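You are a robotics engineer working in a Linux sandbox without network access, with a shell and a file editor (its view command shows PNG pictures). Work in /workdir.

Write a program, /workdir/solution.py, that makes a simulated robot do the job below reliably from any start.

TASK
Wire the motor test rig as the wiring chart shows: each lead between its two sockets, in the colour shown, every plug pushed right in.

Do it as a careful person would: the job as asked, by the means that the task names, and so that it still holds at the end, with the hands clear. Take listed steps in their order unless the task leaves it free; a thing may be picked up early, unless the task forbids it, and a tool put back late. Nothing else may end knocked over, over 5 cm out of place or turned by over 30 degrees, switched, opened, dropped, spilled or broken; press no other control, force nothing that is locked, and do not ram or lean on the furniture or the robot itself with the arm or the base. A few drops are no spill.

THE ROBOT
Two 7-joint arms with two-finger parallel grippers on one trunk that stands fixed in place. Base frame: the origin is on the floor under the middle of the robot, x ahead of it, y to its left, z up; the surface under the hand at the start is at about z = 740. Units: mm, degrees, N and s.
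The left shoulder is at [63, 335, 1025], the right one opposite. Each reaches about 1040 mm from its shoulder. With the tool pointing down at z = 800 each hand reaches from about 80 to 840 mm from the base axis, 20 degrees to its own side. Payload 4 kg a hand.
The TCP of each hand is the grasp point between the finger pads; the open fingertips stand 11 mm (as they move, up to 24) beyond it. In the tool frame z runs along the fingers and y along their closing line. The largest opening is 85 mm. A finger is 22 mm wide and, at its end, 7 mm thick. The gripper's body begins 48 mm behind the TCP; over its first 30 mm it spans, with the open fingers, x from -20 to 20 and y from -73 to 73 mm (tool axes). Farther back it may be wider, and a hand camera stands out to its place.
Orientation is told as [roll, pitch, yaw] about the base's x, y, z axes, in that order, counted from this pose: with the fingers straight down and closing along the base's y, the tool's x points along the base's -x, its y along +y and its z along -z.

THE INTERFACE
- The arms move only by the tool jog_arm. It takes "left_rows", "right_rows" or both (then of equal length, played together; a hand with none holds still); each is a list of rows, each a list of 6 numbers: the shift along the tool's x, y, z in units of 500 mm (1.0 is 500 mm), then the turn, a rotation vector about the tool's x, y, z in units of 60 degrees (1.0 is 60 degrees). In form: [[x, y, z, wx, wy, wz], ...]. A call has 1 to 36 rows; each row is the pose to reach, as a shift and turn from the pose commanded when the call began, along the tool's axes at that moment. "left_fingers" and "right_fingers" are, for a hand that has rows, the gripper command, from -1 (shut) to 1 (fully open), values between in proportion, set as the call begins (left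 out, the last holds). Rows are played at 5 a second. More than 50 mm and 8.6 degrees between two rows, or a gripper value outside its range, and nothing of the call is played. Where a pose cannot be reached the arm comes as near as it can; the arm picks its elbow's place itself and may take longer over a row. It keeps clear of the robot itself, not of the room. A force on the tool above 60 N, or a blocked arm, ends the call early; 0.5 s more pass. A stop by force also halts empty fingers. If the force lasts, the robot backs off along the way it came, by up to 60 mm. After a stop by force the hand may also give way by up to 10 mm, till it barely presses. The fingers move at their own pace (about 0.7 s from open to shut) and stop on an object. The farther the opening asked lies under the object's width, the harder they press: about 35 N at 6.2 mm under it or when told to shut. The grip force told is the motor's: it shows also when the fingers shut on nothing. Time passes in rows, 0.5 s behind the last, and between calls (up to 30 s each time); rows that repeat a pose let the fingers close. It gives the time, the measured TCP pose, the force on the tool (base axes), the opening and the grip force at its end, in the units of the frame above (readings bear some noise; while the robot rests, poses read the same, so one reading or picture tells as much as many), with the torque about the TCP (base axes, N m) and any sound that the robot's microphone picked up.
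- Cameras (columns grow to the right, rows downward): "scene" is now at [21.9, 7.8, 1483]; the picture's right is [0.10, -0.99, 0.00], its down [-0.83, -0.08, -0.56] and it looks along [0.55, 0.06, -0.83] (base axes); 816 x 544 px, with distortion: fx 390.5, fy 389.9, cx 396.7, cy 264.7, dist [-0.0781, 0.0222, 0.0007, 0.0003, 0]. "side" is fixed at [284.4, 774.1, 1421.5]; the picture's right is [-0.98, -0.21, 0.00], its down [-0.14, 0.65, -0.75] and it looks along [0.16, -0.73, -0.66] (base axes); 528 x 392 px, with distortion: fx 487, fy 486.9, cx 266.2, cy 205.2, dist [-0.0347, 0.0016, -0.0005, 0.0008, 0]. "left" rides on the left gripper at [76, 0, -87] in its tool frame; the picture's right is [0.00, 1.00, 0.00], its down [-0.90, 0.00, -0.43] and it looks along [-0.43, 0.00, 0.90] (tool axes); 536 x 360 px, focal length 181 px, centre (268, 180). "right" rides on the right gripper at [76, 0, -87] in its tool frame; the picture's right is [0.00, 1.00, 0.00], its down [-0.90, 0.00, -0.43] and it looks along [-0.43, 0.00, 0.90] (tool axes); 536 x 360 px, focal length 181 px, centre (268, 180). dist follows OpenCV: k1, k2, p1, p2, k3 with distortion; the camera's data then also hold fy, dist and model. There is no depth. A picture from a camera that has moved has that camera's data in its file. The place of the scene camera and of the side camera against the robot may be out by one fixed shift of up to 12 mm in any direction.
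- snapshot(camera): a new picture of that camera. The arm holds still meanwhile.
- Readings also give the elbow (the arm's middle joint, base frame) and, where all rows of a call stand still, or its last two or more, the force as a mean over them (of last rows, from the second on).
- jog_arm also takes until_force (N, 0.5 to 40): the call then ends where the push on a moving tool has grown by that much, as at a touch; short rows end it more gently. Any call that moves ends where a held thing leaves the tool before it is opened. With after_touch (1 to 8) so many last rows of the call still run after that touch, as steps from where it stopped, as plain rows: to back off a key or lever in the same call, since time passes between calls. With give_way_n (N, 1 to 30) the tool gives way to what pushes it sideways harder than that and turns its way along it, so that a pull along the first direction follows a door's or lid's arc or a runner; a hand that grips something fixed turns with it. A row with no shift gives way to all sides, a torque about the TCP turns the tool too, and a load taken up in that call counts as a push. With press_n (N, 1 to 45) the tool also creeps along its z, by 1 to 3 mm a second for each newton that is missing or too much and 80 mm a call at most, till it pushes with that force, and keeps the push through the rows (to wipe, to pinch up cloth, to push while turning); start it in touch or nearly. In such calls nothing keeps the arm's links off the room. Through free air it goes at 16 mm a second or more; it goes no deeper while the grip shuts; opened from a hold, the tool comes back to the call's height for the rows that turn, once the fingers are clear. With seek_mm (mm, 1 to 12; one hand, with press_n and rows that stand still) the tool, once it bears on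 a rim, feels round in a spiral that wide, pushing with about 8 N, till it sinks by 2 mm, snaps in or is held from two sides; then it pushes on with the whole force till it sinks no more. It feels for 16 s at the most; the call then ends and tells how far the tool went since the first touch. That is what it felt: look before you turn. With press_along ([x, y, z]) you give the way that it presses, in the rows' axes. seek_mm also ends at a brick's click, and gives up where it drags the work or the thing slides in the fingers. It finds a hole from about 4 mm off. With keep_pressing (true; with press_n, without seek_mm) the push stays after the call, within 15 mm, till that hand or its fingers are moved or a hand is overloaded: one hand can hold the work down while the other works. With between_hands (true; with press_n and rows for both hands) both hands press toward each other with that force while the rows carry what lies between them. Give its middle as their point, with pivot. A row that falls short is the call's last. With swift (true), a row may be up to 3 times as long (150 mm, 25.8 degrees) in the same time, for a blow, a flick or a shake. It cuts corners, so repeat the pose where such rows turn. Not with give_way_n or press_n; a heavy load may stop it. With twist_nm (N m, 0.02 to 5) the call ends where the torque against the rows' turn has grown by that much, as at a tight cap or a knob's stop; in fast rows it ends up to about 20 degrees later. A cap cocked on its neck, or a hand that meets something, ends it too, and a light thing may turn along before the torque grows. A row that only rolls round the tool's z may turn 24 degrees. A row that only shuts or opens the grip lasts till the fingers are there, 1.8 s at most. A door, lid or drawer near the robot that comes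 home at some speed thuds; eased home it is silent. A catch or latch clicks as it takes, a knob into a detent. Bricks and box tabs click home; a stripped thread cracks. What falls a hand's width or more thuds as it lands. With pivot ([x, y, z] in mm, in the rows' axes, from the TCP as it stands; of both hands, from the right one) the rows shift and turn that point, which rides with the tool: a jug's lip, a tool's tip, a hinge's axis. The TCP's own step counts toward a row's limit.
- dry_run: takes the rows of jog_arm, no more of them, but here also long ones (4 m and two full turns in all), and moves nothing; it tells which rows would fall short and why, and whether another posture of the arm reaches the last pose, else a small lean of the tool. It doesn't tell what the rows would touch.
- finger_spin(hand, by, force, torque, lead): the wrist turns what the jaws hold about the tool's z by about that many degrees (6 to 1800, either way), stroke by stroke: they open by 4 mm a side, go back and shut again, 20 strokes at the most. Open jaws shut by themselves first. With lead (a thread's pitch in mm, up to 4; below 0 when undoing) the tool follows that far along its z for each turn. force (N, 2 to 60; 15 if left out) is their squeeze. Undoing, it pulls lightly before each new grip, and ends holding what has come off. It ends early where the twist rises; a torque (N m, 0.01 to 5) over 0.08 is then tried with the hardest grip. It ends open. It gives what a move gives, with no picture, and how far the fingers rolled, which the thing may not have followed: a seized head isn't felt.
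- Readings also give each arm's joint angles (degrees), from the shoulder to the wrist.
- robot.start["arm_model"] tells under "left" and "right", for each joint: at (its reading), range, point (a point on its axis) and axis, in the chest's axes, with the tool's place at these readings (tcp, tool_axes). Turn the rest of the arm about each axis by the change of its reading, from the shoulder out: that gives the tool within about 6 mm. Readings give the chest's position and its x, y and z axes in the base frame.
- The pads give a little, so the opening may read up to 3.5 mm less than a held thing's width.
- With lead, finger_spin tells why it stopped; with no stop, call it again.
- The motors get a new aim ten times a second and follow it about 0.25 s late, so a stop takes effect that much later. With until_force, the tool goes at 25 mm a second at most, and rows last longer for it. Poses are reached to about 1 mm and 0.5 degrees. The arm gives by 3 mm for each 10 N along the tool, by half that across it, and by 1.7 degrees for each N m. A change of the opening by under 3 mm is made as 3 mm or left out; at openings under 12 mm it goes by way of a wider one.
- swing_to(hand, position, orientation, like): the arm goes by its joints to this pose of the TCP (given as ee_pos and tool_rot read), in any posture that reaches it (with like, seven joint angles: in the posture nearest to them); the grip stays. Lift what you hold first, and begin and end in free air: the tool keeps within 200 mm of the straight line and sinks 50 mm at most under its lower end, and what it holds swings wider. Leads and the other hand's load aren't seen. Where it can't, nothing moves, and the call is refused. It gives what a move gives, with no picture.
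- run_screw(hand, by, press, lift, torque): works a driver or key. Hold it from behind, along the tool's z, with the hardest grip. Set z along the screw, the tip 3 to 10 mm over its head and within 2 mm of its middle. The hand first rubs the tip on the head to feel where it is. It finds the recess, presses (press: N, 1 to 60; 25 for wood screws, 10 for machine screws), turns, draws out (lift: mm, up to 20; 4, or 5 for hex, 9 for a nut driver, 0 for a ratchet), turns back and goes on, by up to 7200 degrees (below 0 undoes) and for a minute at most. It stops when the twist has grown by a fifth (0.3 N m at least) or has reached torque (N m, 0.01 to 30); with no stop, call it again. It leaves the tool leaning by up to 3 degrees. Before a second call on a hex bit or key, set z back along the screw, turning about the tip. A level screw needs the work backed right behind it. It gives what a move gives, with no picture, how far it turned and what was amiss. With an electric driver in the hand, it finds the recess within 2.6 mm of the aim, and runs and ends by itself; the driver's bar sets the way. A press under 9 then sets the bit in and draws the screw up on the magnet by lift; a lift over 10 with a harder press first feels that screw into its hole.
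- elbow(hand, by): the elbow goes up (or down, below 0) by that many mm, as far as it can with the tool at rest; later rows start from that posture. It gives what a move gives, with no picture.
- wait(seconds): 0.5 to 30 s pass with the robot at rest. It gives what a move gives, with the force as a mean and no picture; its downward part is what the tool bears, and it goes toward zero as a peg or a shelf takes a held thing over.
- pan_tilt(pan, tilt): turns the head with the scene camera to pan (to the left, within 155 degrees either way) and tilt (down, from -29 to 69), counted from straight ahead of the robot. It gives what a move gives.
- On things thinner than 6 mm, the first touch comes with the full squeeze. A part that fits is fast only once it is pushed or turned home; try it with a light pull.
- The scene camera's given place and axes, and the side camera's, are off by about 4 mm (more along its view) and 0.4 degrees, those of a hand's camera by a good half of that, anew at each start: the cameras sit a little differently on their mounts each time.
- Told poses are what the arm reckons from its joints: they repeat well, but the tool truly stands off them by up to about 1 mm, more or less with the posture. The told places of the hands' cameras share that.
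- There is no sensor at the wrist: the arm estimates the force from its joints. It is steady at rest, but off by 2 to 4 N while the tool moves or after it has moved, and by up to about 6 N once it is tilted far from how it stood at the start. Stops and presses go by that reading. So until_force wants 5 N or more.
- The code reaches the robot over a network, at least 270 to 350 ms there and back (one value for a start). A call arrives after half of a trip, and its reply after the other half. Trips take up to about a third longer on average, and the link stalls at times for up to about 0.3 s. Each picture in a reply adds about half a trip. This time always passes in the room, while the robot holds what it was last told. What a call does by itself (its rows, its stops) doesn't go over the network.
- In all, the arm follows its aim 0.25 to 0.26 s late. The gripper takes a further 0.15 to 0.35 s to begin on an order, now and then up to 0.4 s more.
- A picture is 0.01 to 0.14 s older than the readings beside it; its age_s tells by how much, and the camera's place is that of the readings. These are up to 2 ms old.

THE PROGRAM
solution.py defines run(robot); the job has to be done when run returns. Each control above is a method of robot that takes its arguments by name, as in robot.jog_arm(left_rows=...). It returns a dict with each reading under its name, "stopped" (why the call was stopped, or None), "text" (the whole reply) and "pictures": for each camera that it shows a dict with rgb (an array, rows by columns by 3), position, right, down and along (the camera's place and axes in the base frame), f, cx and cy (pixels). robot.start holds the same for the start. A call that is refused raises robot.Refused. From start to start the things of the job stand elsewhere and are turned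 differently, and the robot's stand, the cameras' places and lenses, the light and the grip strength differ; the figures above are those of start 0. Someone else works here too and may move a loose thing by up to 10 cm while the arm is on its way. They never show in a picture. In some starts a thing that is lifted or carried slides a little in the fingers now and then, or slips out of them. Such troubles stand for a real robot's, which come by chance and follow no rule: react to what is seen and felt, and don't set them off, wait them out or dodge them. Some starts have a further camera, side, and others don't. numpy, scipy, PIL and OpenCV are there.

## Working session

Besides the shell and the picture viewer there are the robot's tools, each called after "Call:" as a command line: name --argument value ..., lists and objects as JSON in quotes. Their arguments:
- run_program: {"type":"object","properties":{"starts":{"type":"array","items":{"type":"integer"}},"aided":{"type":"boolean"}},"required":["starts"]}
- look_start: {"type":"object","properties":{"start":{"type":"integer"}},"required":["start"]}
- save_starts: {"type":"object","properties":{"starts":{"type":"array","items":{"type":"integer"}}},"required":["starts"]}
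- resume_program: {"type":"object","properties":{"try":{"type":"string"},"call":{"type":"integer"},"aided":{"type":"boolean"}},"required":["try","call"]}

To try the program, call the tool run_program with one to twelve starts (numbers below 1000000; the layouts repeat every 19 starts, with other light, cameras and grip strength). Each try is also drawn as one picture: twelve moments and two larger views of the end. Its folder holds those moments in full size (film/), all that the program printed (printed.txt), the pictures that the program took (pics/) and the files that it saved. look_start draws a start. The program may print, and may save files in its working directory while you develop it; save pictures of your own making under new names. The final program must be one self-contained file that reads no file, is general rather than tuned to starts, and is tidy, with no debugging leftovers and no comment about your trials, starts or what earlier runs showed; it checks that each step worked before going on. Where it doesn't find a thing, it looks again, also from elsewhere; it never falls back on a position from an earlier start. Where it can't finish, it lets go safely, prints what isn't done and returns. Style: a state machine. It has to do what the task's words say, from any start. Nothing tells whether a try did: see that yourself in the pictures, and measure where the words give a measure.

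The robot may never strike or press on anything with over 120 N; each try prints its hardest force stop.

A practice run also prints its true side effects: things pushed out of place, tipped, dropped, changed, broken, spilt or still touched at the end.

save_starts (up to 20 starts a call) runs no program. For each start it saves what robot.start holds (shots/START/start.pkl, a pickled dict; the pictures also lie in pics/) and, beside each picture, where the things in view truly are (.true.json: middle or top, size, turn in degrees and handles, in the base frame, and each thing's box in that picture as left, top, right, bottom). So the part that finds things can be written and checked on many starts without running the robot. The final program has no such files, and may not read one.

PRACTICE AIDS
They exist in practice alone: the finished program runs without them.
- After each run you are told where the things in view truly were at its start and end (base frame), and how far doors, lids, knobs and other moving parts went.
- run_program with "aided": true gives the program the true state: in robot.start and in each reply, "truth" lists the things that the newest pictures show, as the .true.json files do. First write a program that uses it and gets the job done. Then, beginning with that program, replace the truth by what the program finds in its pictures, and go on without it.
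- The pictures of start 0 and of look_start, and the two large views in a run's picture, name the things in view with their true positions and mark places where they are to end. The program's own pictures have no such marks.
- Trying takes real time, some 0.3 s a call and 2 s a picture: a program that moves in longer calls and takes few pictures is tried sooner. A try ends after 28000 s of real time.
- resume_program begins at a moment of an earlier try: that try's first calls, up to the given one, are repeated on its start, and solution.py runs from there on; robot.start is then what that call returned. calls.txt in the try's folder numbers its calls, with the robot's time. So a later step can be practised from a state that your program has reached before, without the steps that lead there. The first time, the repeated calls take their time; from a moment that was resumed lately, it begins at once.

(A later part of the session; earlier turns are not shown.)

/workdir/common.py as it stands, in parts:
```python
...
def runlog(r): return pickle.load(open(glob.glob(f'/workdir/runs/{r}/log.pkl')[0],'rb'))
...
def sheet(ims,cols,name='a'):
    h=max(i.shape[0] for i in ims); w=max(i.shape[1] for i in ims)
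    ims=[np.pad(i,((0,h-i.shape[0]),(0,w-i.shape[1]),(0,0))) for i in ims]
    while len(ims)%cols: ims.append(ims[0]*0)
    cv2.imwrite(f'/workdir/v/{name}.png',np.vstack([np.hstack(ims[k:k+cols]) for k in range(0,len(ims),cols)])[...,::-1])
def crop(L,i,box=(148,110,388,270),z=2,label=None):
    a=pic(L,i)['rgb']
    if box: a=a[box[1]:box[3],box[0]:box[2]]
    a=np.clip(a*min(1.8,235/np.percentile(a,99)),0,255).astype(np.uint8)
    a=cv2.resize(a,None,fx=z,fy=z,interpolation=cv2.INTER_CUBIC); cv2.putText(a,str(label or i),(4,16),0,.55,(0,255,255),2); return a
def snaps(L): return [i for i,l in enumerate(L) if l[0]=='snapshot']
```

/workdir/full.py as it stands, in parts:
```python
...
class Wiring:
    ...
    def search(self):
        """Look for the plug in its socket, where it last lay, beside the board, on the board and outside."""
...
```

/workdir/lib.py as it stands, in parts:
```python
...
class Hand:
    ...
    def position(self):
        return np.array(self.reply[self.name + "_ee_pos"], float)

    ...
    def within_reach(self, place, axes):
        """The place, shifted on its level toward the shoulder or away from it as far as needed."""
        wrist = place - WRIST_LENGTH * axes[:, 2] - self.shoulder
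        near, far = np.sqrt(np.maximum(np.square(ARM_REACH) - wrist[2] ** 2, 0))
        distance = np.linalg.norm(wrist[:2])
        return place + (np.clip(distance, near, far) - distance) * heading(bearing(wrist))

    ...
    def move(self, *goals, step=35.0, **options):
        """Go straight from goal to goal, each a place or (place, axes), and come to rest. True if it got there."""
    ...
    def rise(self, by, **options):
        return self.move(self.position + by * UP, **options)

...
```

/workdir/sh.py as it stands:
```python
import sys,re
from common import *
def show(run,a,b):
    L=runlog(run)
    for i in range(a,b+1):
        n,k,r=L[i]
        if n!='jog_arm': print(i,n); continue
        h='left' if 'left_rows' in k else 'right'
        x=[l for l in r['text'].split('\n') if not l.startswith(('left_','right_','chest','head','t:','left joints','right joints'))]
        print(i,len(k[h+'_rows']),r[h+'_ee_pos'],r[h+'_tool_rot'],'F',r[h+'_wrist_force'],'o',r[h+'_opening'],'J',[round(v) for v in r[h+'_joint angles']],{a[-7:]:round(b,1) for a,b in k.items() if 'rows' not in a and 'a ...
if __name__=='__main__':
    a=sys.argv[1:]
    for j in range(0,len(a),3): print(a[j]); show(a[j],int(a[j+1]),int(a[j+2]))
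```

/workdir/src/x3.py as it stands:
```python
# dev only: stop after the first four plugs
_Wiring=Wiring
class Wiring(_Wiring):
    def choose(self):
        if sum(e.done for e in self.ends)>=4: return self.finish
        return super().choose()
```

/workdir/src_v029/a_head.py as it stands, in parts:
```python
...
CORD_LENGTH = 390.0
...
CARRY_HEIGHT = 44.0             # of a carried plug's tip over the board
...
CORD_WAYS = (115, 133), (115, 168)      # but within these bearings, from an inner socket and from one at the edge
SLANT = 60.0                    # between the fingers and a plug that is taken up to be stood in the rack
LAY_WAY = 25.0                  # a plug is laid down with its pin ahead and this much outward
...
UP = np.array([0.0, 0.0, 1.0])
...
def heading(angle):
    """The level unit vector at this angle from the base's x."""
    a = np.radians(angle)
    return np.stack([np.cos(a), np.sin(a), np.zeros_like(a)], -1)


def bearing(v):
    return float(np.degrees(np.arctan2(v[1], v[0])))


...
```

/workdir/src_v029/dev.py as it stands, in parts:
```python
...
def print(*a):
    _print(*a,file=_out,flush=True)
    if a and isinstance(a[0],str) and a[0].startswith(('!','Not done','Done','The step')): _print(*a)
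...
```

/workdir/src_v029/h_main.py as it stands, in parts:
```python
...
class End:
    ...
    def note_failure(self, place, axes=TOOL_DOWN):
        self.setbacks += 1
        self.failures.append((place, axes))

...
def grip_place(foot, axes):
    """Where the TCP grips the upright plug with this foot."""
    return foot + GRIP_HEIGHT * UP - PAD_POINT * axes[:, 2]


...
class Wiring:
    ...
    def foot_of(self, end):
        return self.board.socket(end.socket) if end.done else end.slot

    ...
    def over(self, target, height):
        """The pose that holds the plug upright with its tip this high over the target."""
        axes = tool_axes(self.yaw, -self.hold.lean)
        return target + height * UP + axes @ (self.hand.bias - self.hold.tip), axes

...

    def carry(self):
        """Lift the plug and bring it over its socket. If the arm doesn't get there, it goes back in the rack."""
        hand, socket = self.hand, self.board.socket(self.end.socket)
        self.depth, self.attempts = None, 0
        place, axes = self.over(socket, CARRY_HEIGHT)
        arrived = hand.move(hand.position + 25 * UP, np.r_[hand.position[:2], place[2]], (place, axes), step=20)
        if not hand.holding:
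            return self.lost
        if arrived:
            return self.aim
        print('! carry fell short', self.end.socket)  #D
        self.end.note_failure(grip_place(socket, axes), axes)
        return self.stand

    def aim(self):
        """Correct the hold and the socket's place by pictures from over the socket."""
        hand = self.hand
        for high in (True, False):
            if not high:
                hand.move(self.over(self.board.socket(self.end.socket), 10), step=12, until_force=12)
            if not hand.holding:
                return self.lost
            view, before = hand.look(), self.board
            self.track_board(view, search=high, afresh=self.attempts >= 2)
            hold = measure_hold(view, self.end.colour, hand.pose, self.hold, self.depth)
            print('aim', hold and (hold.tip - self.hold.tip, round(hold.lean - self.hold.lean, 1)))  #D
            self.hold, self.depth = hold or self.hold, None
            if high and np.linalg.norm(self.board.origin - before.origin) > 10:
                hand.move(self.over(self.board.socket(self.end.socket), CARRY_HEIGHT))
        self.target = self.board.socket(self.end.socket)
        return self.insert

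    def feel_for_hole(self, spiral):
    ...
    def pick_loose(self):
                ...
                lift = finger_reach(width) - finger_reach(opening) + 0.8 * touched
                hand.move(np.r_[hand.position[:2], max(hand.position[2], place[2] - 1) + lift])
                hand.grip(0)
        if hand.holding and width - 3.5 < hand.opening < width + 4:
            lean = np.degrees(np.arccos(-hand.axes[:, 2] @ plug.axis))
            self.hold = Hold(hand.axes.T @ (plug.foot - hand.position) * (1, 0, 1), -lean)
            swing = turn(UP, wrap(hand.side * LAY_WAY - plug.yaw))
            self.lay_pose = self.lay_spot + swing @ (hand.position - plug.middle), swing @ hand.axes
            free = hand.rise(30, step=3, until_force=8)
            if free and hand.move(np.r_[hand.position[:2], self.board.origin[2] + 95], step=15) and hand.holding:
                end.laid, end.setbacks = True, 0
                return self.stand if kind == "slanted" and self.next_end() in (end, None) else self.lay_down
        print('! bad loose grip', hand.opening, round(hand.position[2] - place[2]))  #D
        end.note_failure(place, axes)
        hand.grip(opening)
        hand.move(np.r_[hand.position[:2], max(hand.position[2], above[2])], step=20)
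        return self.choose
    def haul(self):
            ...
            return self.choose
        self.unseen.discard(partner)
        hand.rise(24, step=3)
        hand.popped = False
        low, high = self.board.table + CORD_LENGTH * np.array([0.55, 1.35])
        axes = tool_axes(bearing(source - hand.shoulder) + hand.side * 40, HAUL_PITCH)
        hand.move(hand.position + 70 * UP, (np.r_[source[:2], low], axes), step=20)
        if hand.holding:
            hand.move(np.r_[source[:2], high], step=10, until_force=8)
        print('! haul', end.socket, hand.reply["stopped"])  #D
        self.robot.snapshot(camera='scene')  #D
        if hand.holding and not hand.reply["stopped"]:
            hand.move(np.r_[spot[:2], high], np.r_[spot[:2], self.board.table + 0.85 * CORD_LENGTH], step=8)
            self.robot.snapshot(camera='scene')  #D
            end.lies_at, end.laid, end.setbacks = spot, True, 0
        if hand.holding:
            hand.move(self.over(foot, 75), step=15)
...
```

```bash
cd /workdir && cat > solution.py <<'E'
def run(robot):
    robot.snapshot(camera='left')
    robot.snapshot(camera='scene')
    try: robot.snapshot(camera='side')
    except Exception as e: print(e)
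E
cat > t11.py <<'E'
import sys,glob,re,numpy as np
for f in sorted(sum((glob.glob(f'runs/{p}*/log.txt') for p in sys.argv[1:]),[])):
    ls=open(f).read().split('\n'); out=[]
    for i,l in enumerate(ls):
        if l.startswith('===== carry') and 'F [' in ls[i+1]:
            F=np.array(eval(re.search(r'F (\[.*?\])',ls[i+1]).group(1)))
            if np.linalg.norm(F)>3.6: out.append((l[12:],F.tolist()))
    print(f[5:-8],int(f.split('start')[1].split('/')[0])%19,out)
E
python t11.py 024 025 028 031
```

```text
024_start0 0 []
024_start1 1 []
024_start10 10 []
024_start118 4 []
024_start13 13 []
024_start16 16 []
024_start213 4 []
024_start23 4 []
024_start7 7 []
024_start8 8 []
025_start0 0 []
025_start10 10 []
025_start13 13 []
025_start16 16 []
025_start18 18 []
025_start4 4 []
025_start5 5 []
025_start6 6 []
028_start224 15 []
028_start228 0 [('A-', [0.2, 2.7, -2.5]), ('MOTOR 2 +', [2.8, 2.1, -1.0])]
028_start229 1 []
028_start23 4 []
028_start230 2 []
028_start231 3 []
028_start233 5 []
028_start235 7 []
028_start236 8 []
028_start238 10 []
028_start244 16 []
028_start42 4 []
031_start314 10 [('A-', [-8.1, 7.0, -3.7])]
```

Call:
resume_program --try "031_start314" --call 65 --aided true

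```text
start 314: the program ran to its end; ended at 133 s after 3 calls; force stops 0; side effects: wr blue1 b is still touched; picture: runs/032_start314/film.png
truly, at the start (base frame, mm): yellow lead middle [496.0, 283.0, 748.0]; yellow plug middle [476.0, 180.0, 766.0], turned 90.0 degrees; yellow plug middle [516.0, 180.0, 766.0], turned 90.0 degrees; blue lead middle [576.0, 283.0, 748.0]; blue plug middle [556.0, 180.0, 766.0], turned 90.0 degrees; blue plug middle [596.0, 180.0, 766.0], turned 90.0 degrees; black lead middle [656.0, 283.0, 748.0]; black plug middle [636.0, 180.0, 766.0], turned 90.0 degrees; black plug middle [676.0, 180.0, 766.0], turned 90.0 degrees; red lead middle [736.0, 283.0, 748.0]; red plug middle [716.0, 180.0, 766.0], turned 90.0 degrees; red plug middle [756.0, 180.0, 766.0], turned 90.0 degrees; yellow lead middle [496.0, -272.0, 748.0]; yellow plug middle [476.0, -170.0, 766.0], turned -90.0 degrees; yellow plug middle [516.0, -170.0, 766.0], turned -90.0 degrees; blue lead middle [576.0, -273.0, 748.0]
truly, at the end (base frame, mm): yellow lead middle [516.0, 146.0, 775.0]; yellow plug middle [578.0, 103.0, 783.0], turned 165.0 degrees; yellow plug middle [630.0, 100.0, 783.0], turned 164.0 degrees; blue lead middle [522.0, 130.0, 784.0]; blue plug middle [575.0, 59.0, 783.0], turned 130.0 degrees; blue plug middle [622.0, 60.0, 836.0], turned 131.0 degrees; black lead middle [656.0, 283.0, 748.0]; black plug middle [636.0, 180.0, 766.0], turned 90.0 degrees; black plug middle [676.0, 180.0, 766.0], turned 90.0 degrees; red lead middle [736.0, 283.0, 748.0]; red plug middle [716.0, 180.0, 766.0], turned 90.0 degrees; red plug middle [756.0, 180.0, 766.0], turned 90.0 degrees; yellow lead middle [496.0, -272.0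, 748.0]; yellow plug middle [476.0, -170.0, 766.0], turned -90.0 degrees; yellow plug middle [516.0, -170.0, 766.0], turned -90.0 degrees; blue lead middle [576.0, -273.0, 748.0]
```

```bash
cd /workdir && cp solution_v029.py solution.py; ls runs/032_start314/pics; python - <<'E'
import cv2,glob,numpy as np
from common import sheet
fs=sorted(f for f in glob.glob('runs/032_start314/pics/*.png') if '/000' not in f)
ims=[]
for f in fs:
    a=cv2.imread(f)[...,::-1]
    if 'scene' in f: a=cv2.resize(a[150:390,230:550],None,fx=2.2,fy=2.2,interpolation=cv2.INTER_CUBIC)
    elif 'left' in f: a=cv2.resize(a[40:300,190:536],None,fx=2,fy=2,interpolation=cv2.INTER_CUBIC)
    ims.append(a)
sheet(ims,2)
E
```

```text
086_left.json
086_left.png
087_scene.json
087_scene.png
088_side.json
088_side.png
```

View /workdir/v/a.png

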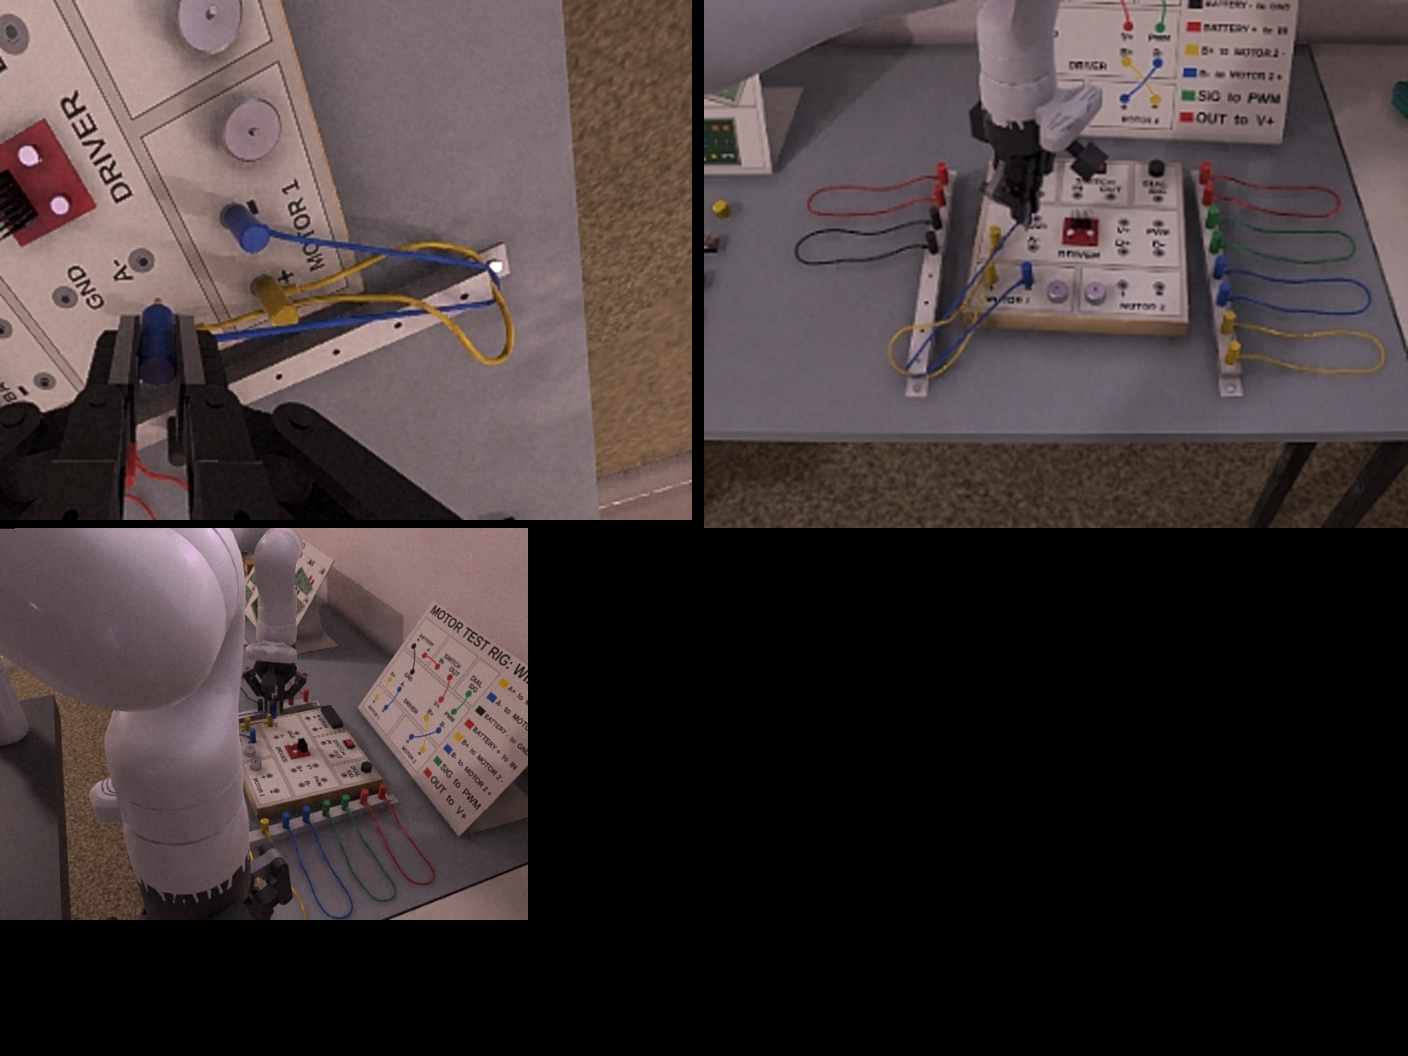

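```bash
cd /workdir && python - <<'E'
p='src/h_main.py'; s=open(p).read()
a=s.index("    def carry(self):"); b=s.index("    def aim(self):")
new='''    def carry(self):
        """Lift the plug and bring it over its socket, stopping if its cord pulls."""
        hand, socket = self.hand, self.board.socket(self.end.socket)
        self.depth, self.attempts = None, 0
        place, axes = self.over(socket, CARRY_HEIGHT)
        way = hand.position + 25 * UP, np.r_[hand.position[:2], place[2]], (place, axes)
        arrived = hand.move(*way, step=20, until_force=CORD_PULL)
        if not hand.holding:
            return self.lost
        if arrived:
            return self.aim
        print('! carry fell short', self.end.socket, hand.reply["stopped"], (place - hand.position).round())  #D
        self.end.note_failure(grip_place(socket, axes), axes)
        return self.unhook if hand.reply["stopped"] else self.stand

    def unhook(self):
        """Lift the cord off what holds it, such as the rack's near end. Failing that, put the plug back."""
        hand, anchor = self.hand, self.foot_of(self.end.partner)
        place, axes = self.over(self.board.socket(self.end.socket), CARRY_HEIGHT)
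        spot = anchor + 0.3 * CORD_LENGTH * heading(bearing(self.racks[hand][0] - anchor))
        high = hand.within_reach(spot + 0.75 * CORD_LENGTH * UP, hand.axes)
        hand.move(np.r_[hand.position[:2], max(hand.position[2], place[2])], np.r_[spot[:2], place[2] + 30], high,
                  step=20, until_force=CORD_PULL)
        print('! unhook', hand.reply["stopped"], (high - hand.position).round())  #D
        self.robot.snapshot(camera='scene')  #D
        arrived = hand.holding and hand.move((place, axes), step=20, until_force=CORD_PULL)
        self.robot.snapshot(camera='scene')  #D
        if not hand.holding:
            return self.lost
        return self.aim if arrived else self.stand

'''
s=s[:a]+new+s[b:]
s=s.replace("hand.move(np.r_[source[:2], high], step=10, until_force=8)","hand.move(np.r_[source[:2], high], step=10, until_force=CORD_PULL)")
s=s.replace("free = hand.rise(30, step=3, until_force=8)","free = hand.rise(30, step=3, until_force=CORD_PULL)")
open(p,'w').write(s)
p='src/a_head.py'; s=open(p).read()
old="SLANT = 60.0 "
s=s.replace(old,"CORD_PULL = 8.0                 # N, at which a cord counts as caught\n"+old,1)
open(p,'w').write(s)
E
./mk.sh x3.py dev.py; python -c "import solution"
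```

```text
(no output)
```

Call:
run_program --starts '[314,333,352,228,304]' --aided true

```text
start 314: the program ran to its end; ended at 202 s after 82 calls; force stops 0; side effects: none; picture: runs/033_start314/film.png
truly, at the start (base frame, mm): yellow lead middle [496.0, 283.0, 748.0]; yellow plug middle [476.0, 180.0, 766.0], turned 90.0 degrees; yellow plug middle [516.0, 180.0, 766.0], turned 90.0 degrees; blue lead middle [576.0, 283.0, 748.0]; blue plug middle [556.0, 180.0, 766.0], turned 90.0 degrees; blue plug middle [596.0, 180.0, 766.0], turned 90.0 degrees; black lead middle [656.0, 283.0, 748.0]; black plug middle [636.0, 180.0, 766.0], turned 90.0 degrees; black plug middle [676.0, 180.0, 766.0], turned 90.0 degrees; red lead middle [736.0, 283.0, 748.0]; red plug middle [716.0, 180.0, 766.0], turned 90.0 degrees; red plug middle [756.0, 180.0, 766.0], turned 90.0 degrees; yellow lead middle [496.0, -272.0, 748.0]; yellow plug middle [476.0, -170.0, 766.0], turned -90.0 degrees; yellow plug middle [516.0, -170.0, 766.0], turned -90.0 degrees; blue lead middle [576.0, -273.0, 748.0]
truly, at the end (base frame, mm): yellow lead middle [519.0, 152.0, 764.0]; yellow plug middle [578.0, 103.0, 783.0], turned 165.0 degrees; yellow plug middle [630.0, 100.0, 783.0], turned 164.0 degrees; blue lead middle [538.0, 141.0, 778.0]; blue plug middle [575.0, 59.0, 783.0], turned 129.0 degrees; blue plug middle [627.0, 56.0, 783.0], turned 127.0 degrees; black lead middle [656.0, 283.0, 748.0]; black plug middle [636.0, 180.0, 766.0], turned 90.0 degrees; black plug middle [676.0, 180.0, 766.0], turned 90.0 degrees; red lead middle [736.0, 283.0, 748.0]; red plug middle [716.0, 180.0, 766.0], turned 90.0 degrees; red plug middle [756.0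, 180.0, 766.0], turned 90.0 degrees; yellow lead middle [496.0, -272.0, 748.0]; yellow plug middle [476.0, -170.0, 766.0], turned -90.0 degrees; yellow plug middle [516.0, -170.0, 766.0], turned -90.0 degrees; blue lead middle [576.0, -273.0, 748.0]
! carry fell short A- stopped in row 12 (left hand): the force on the tool changed by as much as was asked; the commanded pose now lies on the row's line, as far along as the tool got [  6. -11.   6.]
! unhook None [-0.  1. -1.]
Not done: no plug is home in BATTERY -, BATTERY +, IN, OUT, SIG, GND, V+, PWM, B+, B-, MOTOR 2 +, MOTOR 2 -

start 333: the program ran to its end; ended at 203 s after 82 calls; force stops 0; side effects: none; picture: runs/033_start333/film.png
truly, at the start (base frame, mm): yellow lead middle [496.0, 283.0, 748.0]; yellow plug middle [476.0, 180.0, 766.0], turned 90.0 degrees; yellow plug middle [516.0, 180.0, 766.0], turned 90.0 degrees; blue lead middle [576.0, 283.0, 748.0]; blue plug middle [556.0, 180.0, 766.0], turned 90.0 degrees; blue plug middle [596.0, 180.0, 766.0], turned 90.0 degrees; black lead middle [656.0, 283.0, 748.0]; black plug middle [636.0, 180.0, 766.0], turned 90.0 degrees; black plug middle [676.0, 180.0, 766.0], turned 90.0 degrees; red lead middle [736.0, 283.0, 748.0]; red plug middle [716.0, 180.0, 766.0], turned 90.0 degrees; red plug middle [756.0, 180.0, 766.0], turned 90.0 degrees; yellow lead middle [496.0, -272.0, 748.0]; yellow plug middle [476.0, -170.0, 766.0], turned -90.0 degrees; yellow plug middle [516.0, -170.0, 766.0], turned -90.0 degrees; blue lead middle [576.0, -273.0, 748.0]
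truly, at the end (base frame, mm): yellow lead middle [519.0, 152.0, 764.0]; yellow plug middle [578.0, 103.0, 783.0], turned 165.0 degrees; yellow plug middle [630.0, 100.0, 783.0], turned 165.0 degrees; blue lead middle [537.0, 141.0, 779.0]; blue plug middle [575.0, 59.0, 783.0], turned 129.0 degrees; blue plug middle [627.0, 56.0, 783.0], turned 132.0 degrees; black lead middle [656.0, 283.0, 748.0]; black plug middle [636.0, 180.0, 766.0], turned 90.0 degrees; black plug middle [676.0, 180.0, 766.0], turned 90.0 degrees; red lead middle [736.0, 283.0, 748.0]; red plug middle [716.0, 180.0, 766.0], turned 90.0 degrees; red plug middle [756.0, 180.0, 766.0], turned 90.0 degrees; yellow lead middle [496.0, -272.0, 748.0]; yellow plug middle [476.0, -170.0, 766.0], turned -90.0 degrees; yellow plug middle [516.0, -170.0, 766.0], turned -90.0 degrees; blue lead middle [576.0, -273.0, 748.0]
! carry fell short A- stopped in row 12 (left hand): the force on the tool changed by as much as was asked; the commanded pose now lies on the row's line, as far along as the tool got [  6. -10.   4.]
! unhook None [ 0. -0. -0.]
Not done: no plug is home in BATTERY -, BATTERY +, IN, OUT, SIG, GND, V+, PWM, B+, B-, MOTOR 2 +, MOTOR 2 -

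start 352: the program ran to its end; ended at 177 s after 78 calls; force stops 0; side effects: none; picture: runs/033_start352/film.png
truly, at the start (base frame, mm): yellow lead middle [496.0, 283.0, 748.0]; yellow plug middle [476.0, 180.0, 766.0], turned 90.0 degrees; yellow plug middle [516.0, 180.0, 766.0], turned 90.0 degrees; blue lead middle [576.0, 283.0, 748.0]; blue plug middle [556.0, 180.0, 766.0], turned 90.0 degrees; blue plug middle [596.0, 180.0, 766.0], turned 90.0 degrees; black lead middle [656.0, 283.0, 748.0]; black plug middle [636.0, 180.0, 766.0], turned 90.0 degrees; black plug middle [676.0, 180.0, 766.0], turned 90.0 degrees; red lead middle [736.0, 283.0, 748.0]; red plug middle [716.0, 180.0, 766.0], turned 90.0 degrees; red plug middle [756.0, 180.0, 766.0], turned 90.0 degrees; yellow lead middle [496.0, -272.0, 748.0]; yellow plug middle [476.0, -170.0, 766.0], turned -90.0 degrees; yellow plug middle [516.0, -170.0, 766.0], turned -90.0 degrees; blue lead middle [576.0, -273.0, 748.0]
truly, at the end (base frame, mm): yellow lead middle [519.0, 152.0, 764.0]; yellow plug middle [578.0, 103.0, 783.0], turned 165.0 degrees; yellow plug middle [630.0, 100.0, 783.0], turned 166.0 degrees; blue lead middle [543.0, 143.0, 777.0]; blue plug middle [575.0, 59.0, 783.0], turned 129.0 degrees; blue plug middle [627.0, 56.0, 783.0], turned 130.0 degrees; black lead middle [656.0, 283.0, 748.0]; black plug middle [636.0, 180.0, 766.0], turned 90.0 degrees; black plug middle [676.0, 180.0, 766.0], turned 90.0 degrees; red lead middle [736.0, 283.0, 748.0]; red plug middle [716.0, 180.0, 766.0], turned 90.0 degrees; red plug middle [756.0, 180.0, 766.0], turned 90.0 degrees; yellow lead middle [496.0, -272.0, 748.0]; yellow plug middle [476.0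, -170.0, 766.0], turned -90.0 degrees; yellow plug middle [516.0, -170.0, 766.0], turned -90.0 degrees; blue lead middle [576.0, -273.0, 748.0]
Not done: no plug is home in BATTERY -, BATTERY +, IN, OUT, SIG, GND, V+, PWM, B+, B-, MOTOR 2 +, MOTOR 2 -

start 228: the program ran to its end; ended at 183 s after 79 calls; force stops 0; side effects: none; picture: runs/033_start228/film.png
truly, at the start (base frame, mm): yellow lead middle [396.0, 383.0, 748.0]; yellow plug middle [376.0, 280.0, 766.0], turned 90.0 degrees; yellow plug middle [416.0, 280.0, 766.0], turned 90.0 degrees; blue lead middle [476.0, 382.0, 748.0]; blue plug middle [456.0, 280.0, 766.0], turned 90.0 degrees; blue plug middle [496.0, 280.0, 766.0], turned 90.0 degrees; black lead middle [556.0, 383.0, 748.0]; black plug middle [536.0, 280.0, 766.0], turned 90.0 degrees; black plug middle [576.0, 280.0, 766.0], turned 90.0 degrees; red lead middle [636.0, 383.0, 748.0]; red plug middle [616.0, 280.0, 766.0], turned 90.0 degrees; red plug middle [656.0, 280.0, 766.0], turned 90.0 degrees; yellow lead middle [396.0, -173.0, 748.0]; yellow plug middle [376.0, -70.0, 766.0], turned -90.0 degrees; yellow plug middle [416.0, -70.0, 766.0], turned -90.0 degrees; blue lead middle [476.0, -173.0, 748.0]
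truly, at the end (base frame, mm): yellow lead middle [424.0, 275.0, 770.0]; yellow plug middle [476.0, 216.0, 783.0], turned 163.0 degrees; yellow plug middle [528.0, 213.0, 783.0], turned 166.0 degrees; blue lead middle [438.0, 253.0, 772.0]; blue plug middle [473.0, 172.0, 783.0], turned 129.0 degrees; blue plug middle [525.0, 169.0, 783.0], turned 128.0 degrees; black lead middle [556.0, 383.0, 748.0]; black plug middle [536.0, 280.0, 766.0], turned 90.0 degrees; black plug middle [576.0, 280.0, 766.0], turned 90.0 degrees; red lead middle [636.0, 383.0, 748.0]; red plug middle [616.0, 280.0, 766.0], turned 90.0 degrees; red plug middle [656.0, 280.0, 766.0], turned 90.0 degrees; yellow lead middle [396.0, -173.0, 748.0]; yellow plug middle [376.0, -70.0, 766.0], turned -90.0 degrees; yellow plug middle [416.0, -70.0, 766.0], turned -90.0 degrees; blue lead middle [476.0, -173.0, 748.0]
Not done: no plug is home in BATTERY -, BATTERY +, IN, OUT, SIG, GND, V+, PWM, B+, B-, MOTOR 2 +, MOTOR 2 -

start 304: the program ran to its end; ended at 180 s after 77 calls; force stops 0; side effects: none; picture: runs/033_start304/film.png
truly, at the start (base frame, mm): yellow lead middle [396.0, 383.0, 748.0]; yellow plug middle [376.0, 280.0, 766.0], turned 90.0 degrees; yellow plug middle [416.0, 280.0, 766.0], turned 90.0 degrees; blue lead middle [476.0, 382.0, 748.0]; blue plug middle [456.0, 280.0, 766.0], turned 90.0 degrees; blue plug middle [496.0, 280.0, 766.0], turned 90.0 degrees; black lead middle [556.0, 383.0, 748.0]; black plug middle [536.0, 280.0, 766.0], turned 90.0 degrees; black plug middle [576.0, 280.0, 766.0], turned 90.0 degrees; red lead middle [636.0, 383.0, 748.0]; red plug middle [616.0, 280.0, 766.0], turned 90.0 degrees; red plug middle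 [656.0, 280.0, 766.0], turned 90.0 degrees; yellow lead middle [396.0, -173.0, 748.0]; yellow plug middle [376.0, -70.0, 766.0], turned -90.0 degrees; yellow plug middle [416.0, -70.0, 766.0], turned -90.0 degrees; blue lead middle [476.0, -173.0, 748.0]
truly, at the end (base frame, mm): yellow lead middle [426.0, 277.0, 769.0]; yellow plug middle [476.0, 216.0, 783.0], turned 164.0 degrees; yellow plug middle [528.0, 213.0, 783.0], turned 166.0 degrees; blue lead middle [439.0, 254.0, 771.0]; blue plug middle [473.0, 172.0, 783.0], turned 127.0 degrees; blue plug middle [525.0, 169.0, 783.0], turned 125.0 degrees; black lead middle [556.0, 383.0, 748.0]; black plug middle [536.0, 280.0, 766.0], turned 90.0 degrees; black plug middle [576.0, 280.0, 766.0], turned 90.0 degrees; red lead middle [636.0, 383.0, 748.0]; red plug middle [616.0, 280.0, 766.0], turned 90.0 degrees; red plug middle [656.0, 280.0, 766.0], turned 90.0 degrees; yellow lead middle [396.0, -173.0, 748.0]; yellow plug middle [376.0, -70.0, 766.0], turned -90.0 degrees; yellow plug middle [416.0, -70.0, 766.0], turned -90.0 degrees; blue lead middle [476.0, -173.0, 748.0]
Not done: no plug is home in BATTERY -, BATTERY +, IN, OUT, SIG, GND, V+, PWM, B+, B-, MOTOR 2 +, MOTOR 2 -
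```

```bash
cd /workdir && python - <<'E'
from common import *
ims=[]
for r in ('033_start314','033_start333'):
    L=runlog(r); ids=[i for i in snaps(L) if 'scene' in L[i][2]['pictures']][-3:]
    ims+=[crop(L,i,box=(230,120,550,390),z=1.5) for i in ids]
sheet(ims,3)
E
python sh.py 033_start314 62 76; python t11.py 033
```

```text
033_start314
62 5 [597.3, 179.1, 822.4] [0.1, 0.1, 80.1] F [1.8, 1.2, -0.3] o 26.7 J [8, 47, -13, 79, 11, 55, 76]  
63 5 [596.6, 179.9, 795.2] [0.1, 0.1, 80.1] F [-0.2, -1.6, 0.7] o 26.7 J [9, 49, -12, 81, 12, 51, 76]  
64 1 [596.5, 179.7, 795.5] [0.2, -0.3, 80.1] F [0.7, -1.5, -1.5] o 12.7 J [9, 49, -12, 80, 12, 52, 75] {'fingers': -1.0} 
65 14 [621.7, 67.3, 865.0] [0.7, 0.0, 60.7] F [-0.9, 1.0, -1.5] o 12.7 J [18, 53, -18, 59, 15, 71, 86] {'l_force': 8.0} stopped in row 12 (left hand): the force on the tool changed by as much as was asked; the commanded pose now lies on the row's line, as far along as t
66 20 [502.3, 148.7, 1067.7] [0.3, 0.0, 60.7] F [3.4, -0.7, -1.7] o 12.7 J [8, 25, -23, 72, 10, 85, 89] {'l_force': 8.0} 
67 snapshot
68 15 [627.7, 55.7, 869.7] [0.2, -0.2, 59.7] F [1.7, -1.5, 1.4] o 12.7 J [18, 54, -19, 56, 16, 72, 86] {'l_force': 8.0} 
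69 snapshot
70 snapshot
71 5 [627.3, 55.9, 837.1] [-0.1, 0.2, 59.7] F [-0.2, -0.7, 0.4] o 12.7 J [18, 56, -19, 59, 17, 68, 85] {'l_force': 12} 
72 snapshot
73 3 [627.4, 56.1, 831.3] [-0.1, 0.2, 59.7] F [1.6, -0.3, 1.5] o 12.7 J [18, 56, -19, 59, 17, 67, 85] {'l_force': 12} 
74 9 [627.7, 56.4, 824.9] [-0.1, 0.2, 59.7] F [1.4, -1.3, 1.7] o 12.7 J [18, 57, -19, 59, 17, 66, 85] {'l_force': 6} stopped in row 8 (left hand): the force on the tool changed by as much as was asked; the commanded pose now lies on the row's line, as far along as th
75 2 [627.9, 56.6, 816.5] [0.4, 0.3, 59.8] F [1.8, -2.1, 1.5] o 12.7 J [18, 58, -19, 59, 17, 66, 85] {'press_n': 10, 'seek_mm': 4} the left tool went since the first touch: [-0.2, 0.4, -8.4] | stopped in row 2 (left hand): it sank and bears again, or is held from two sides; the co
76 8 [627.5, 56.6, 811.1] [0.1, 0.4, 59.8] F [-1.3, -0.2, 18.6] o 12.7 J [18, 58, -19, 60, 17, 65, 85] {'press_n': 20, 'e_way_n': 1} heard: snap
033_start228 0 []
033_start304 0 []
033_start314 10 []
033_start333 10 []
033_start352 10 []
```

View /workdir/v/a.png

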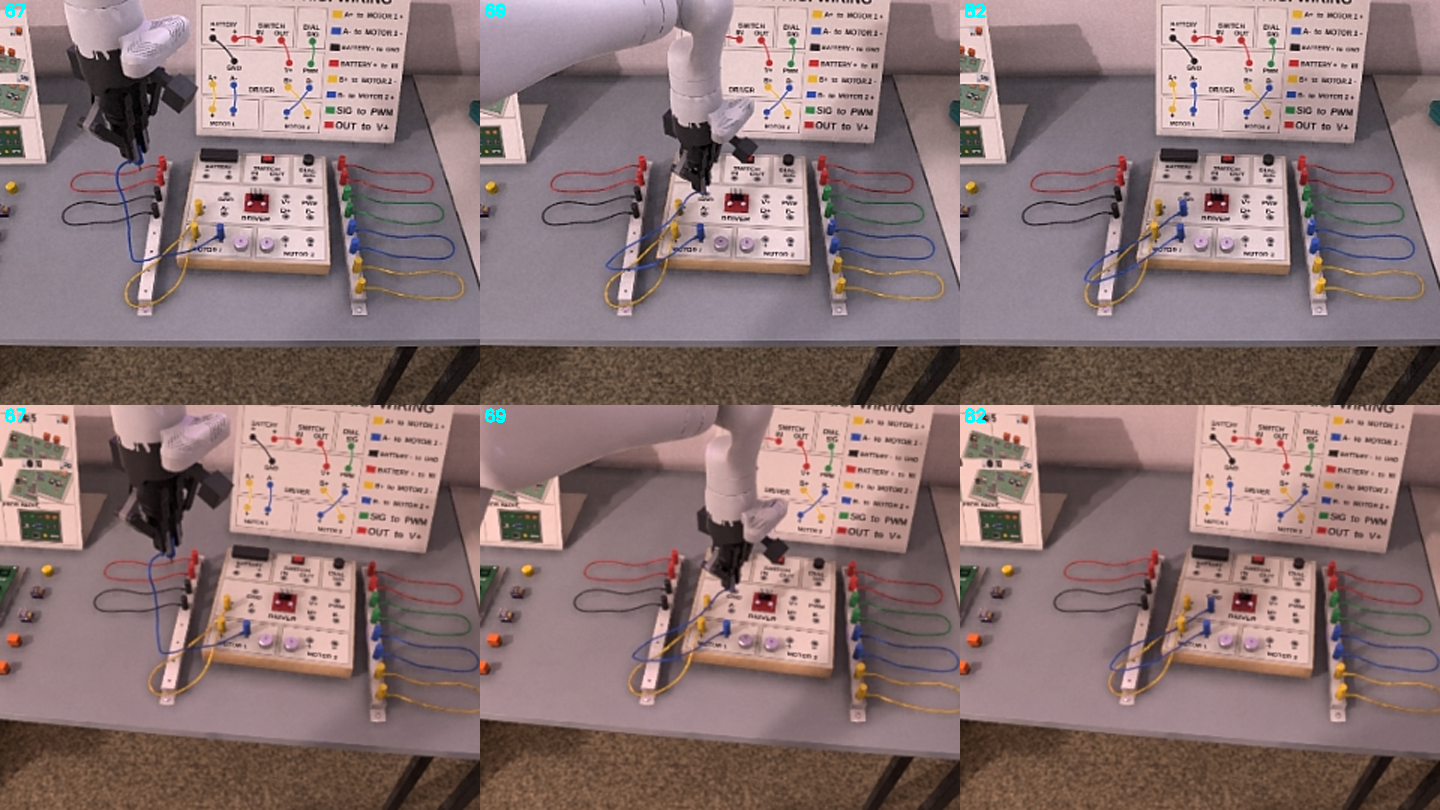

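```bash
cd /workdir && sed -i 's|        return self.unhook if hand.reply\["stopped"\] else self.stand|        return self.stand if hand.fell_short else self.unhook|' src/h_main.py && grep -n "self.unhook" src/h_main.py && ./mk.sh dev.py && python -c "import solution"
```

```text
364:        return self.stand if hand.fell_short else self.unhook
```

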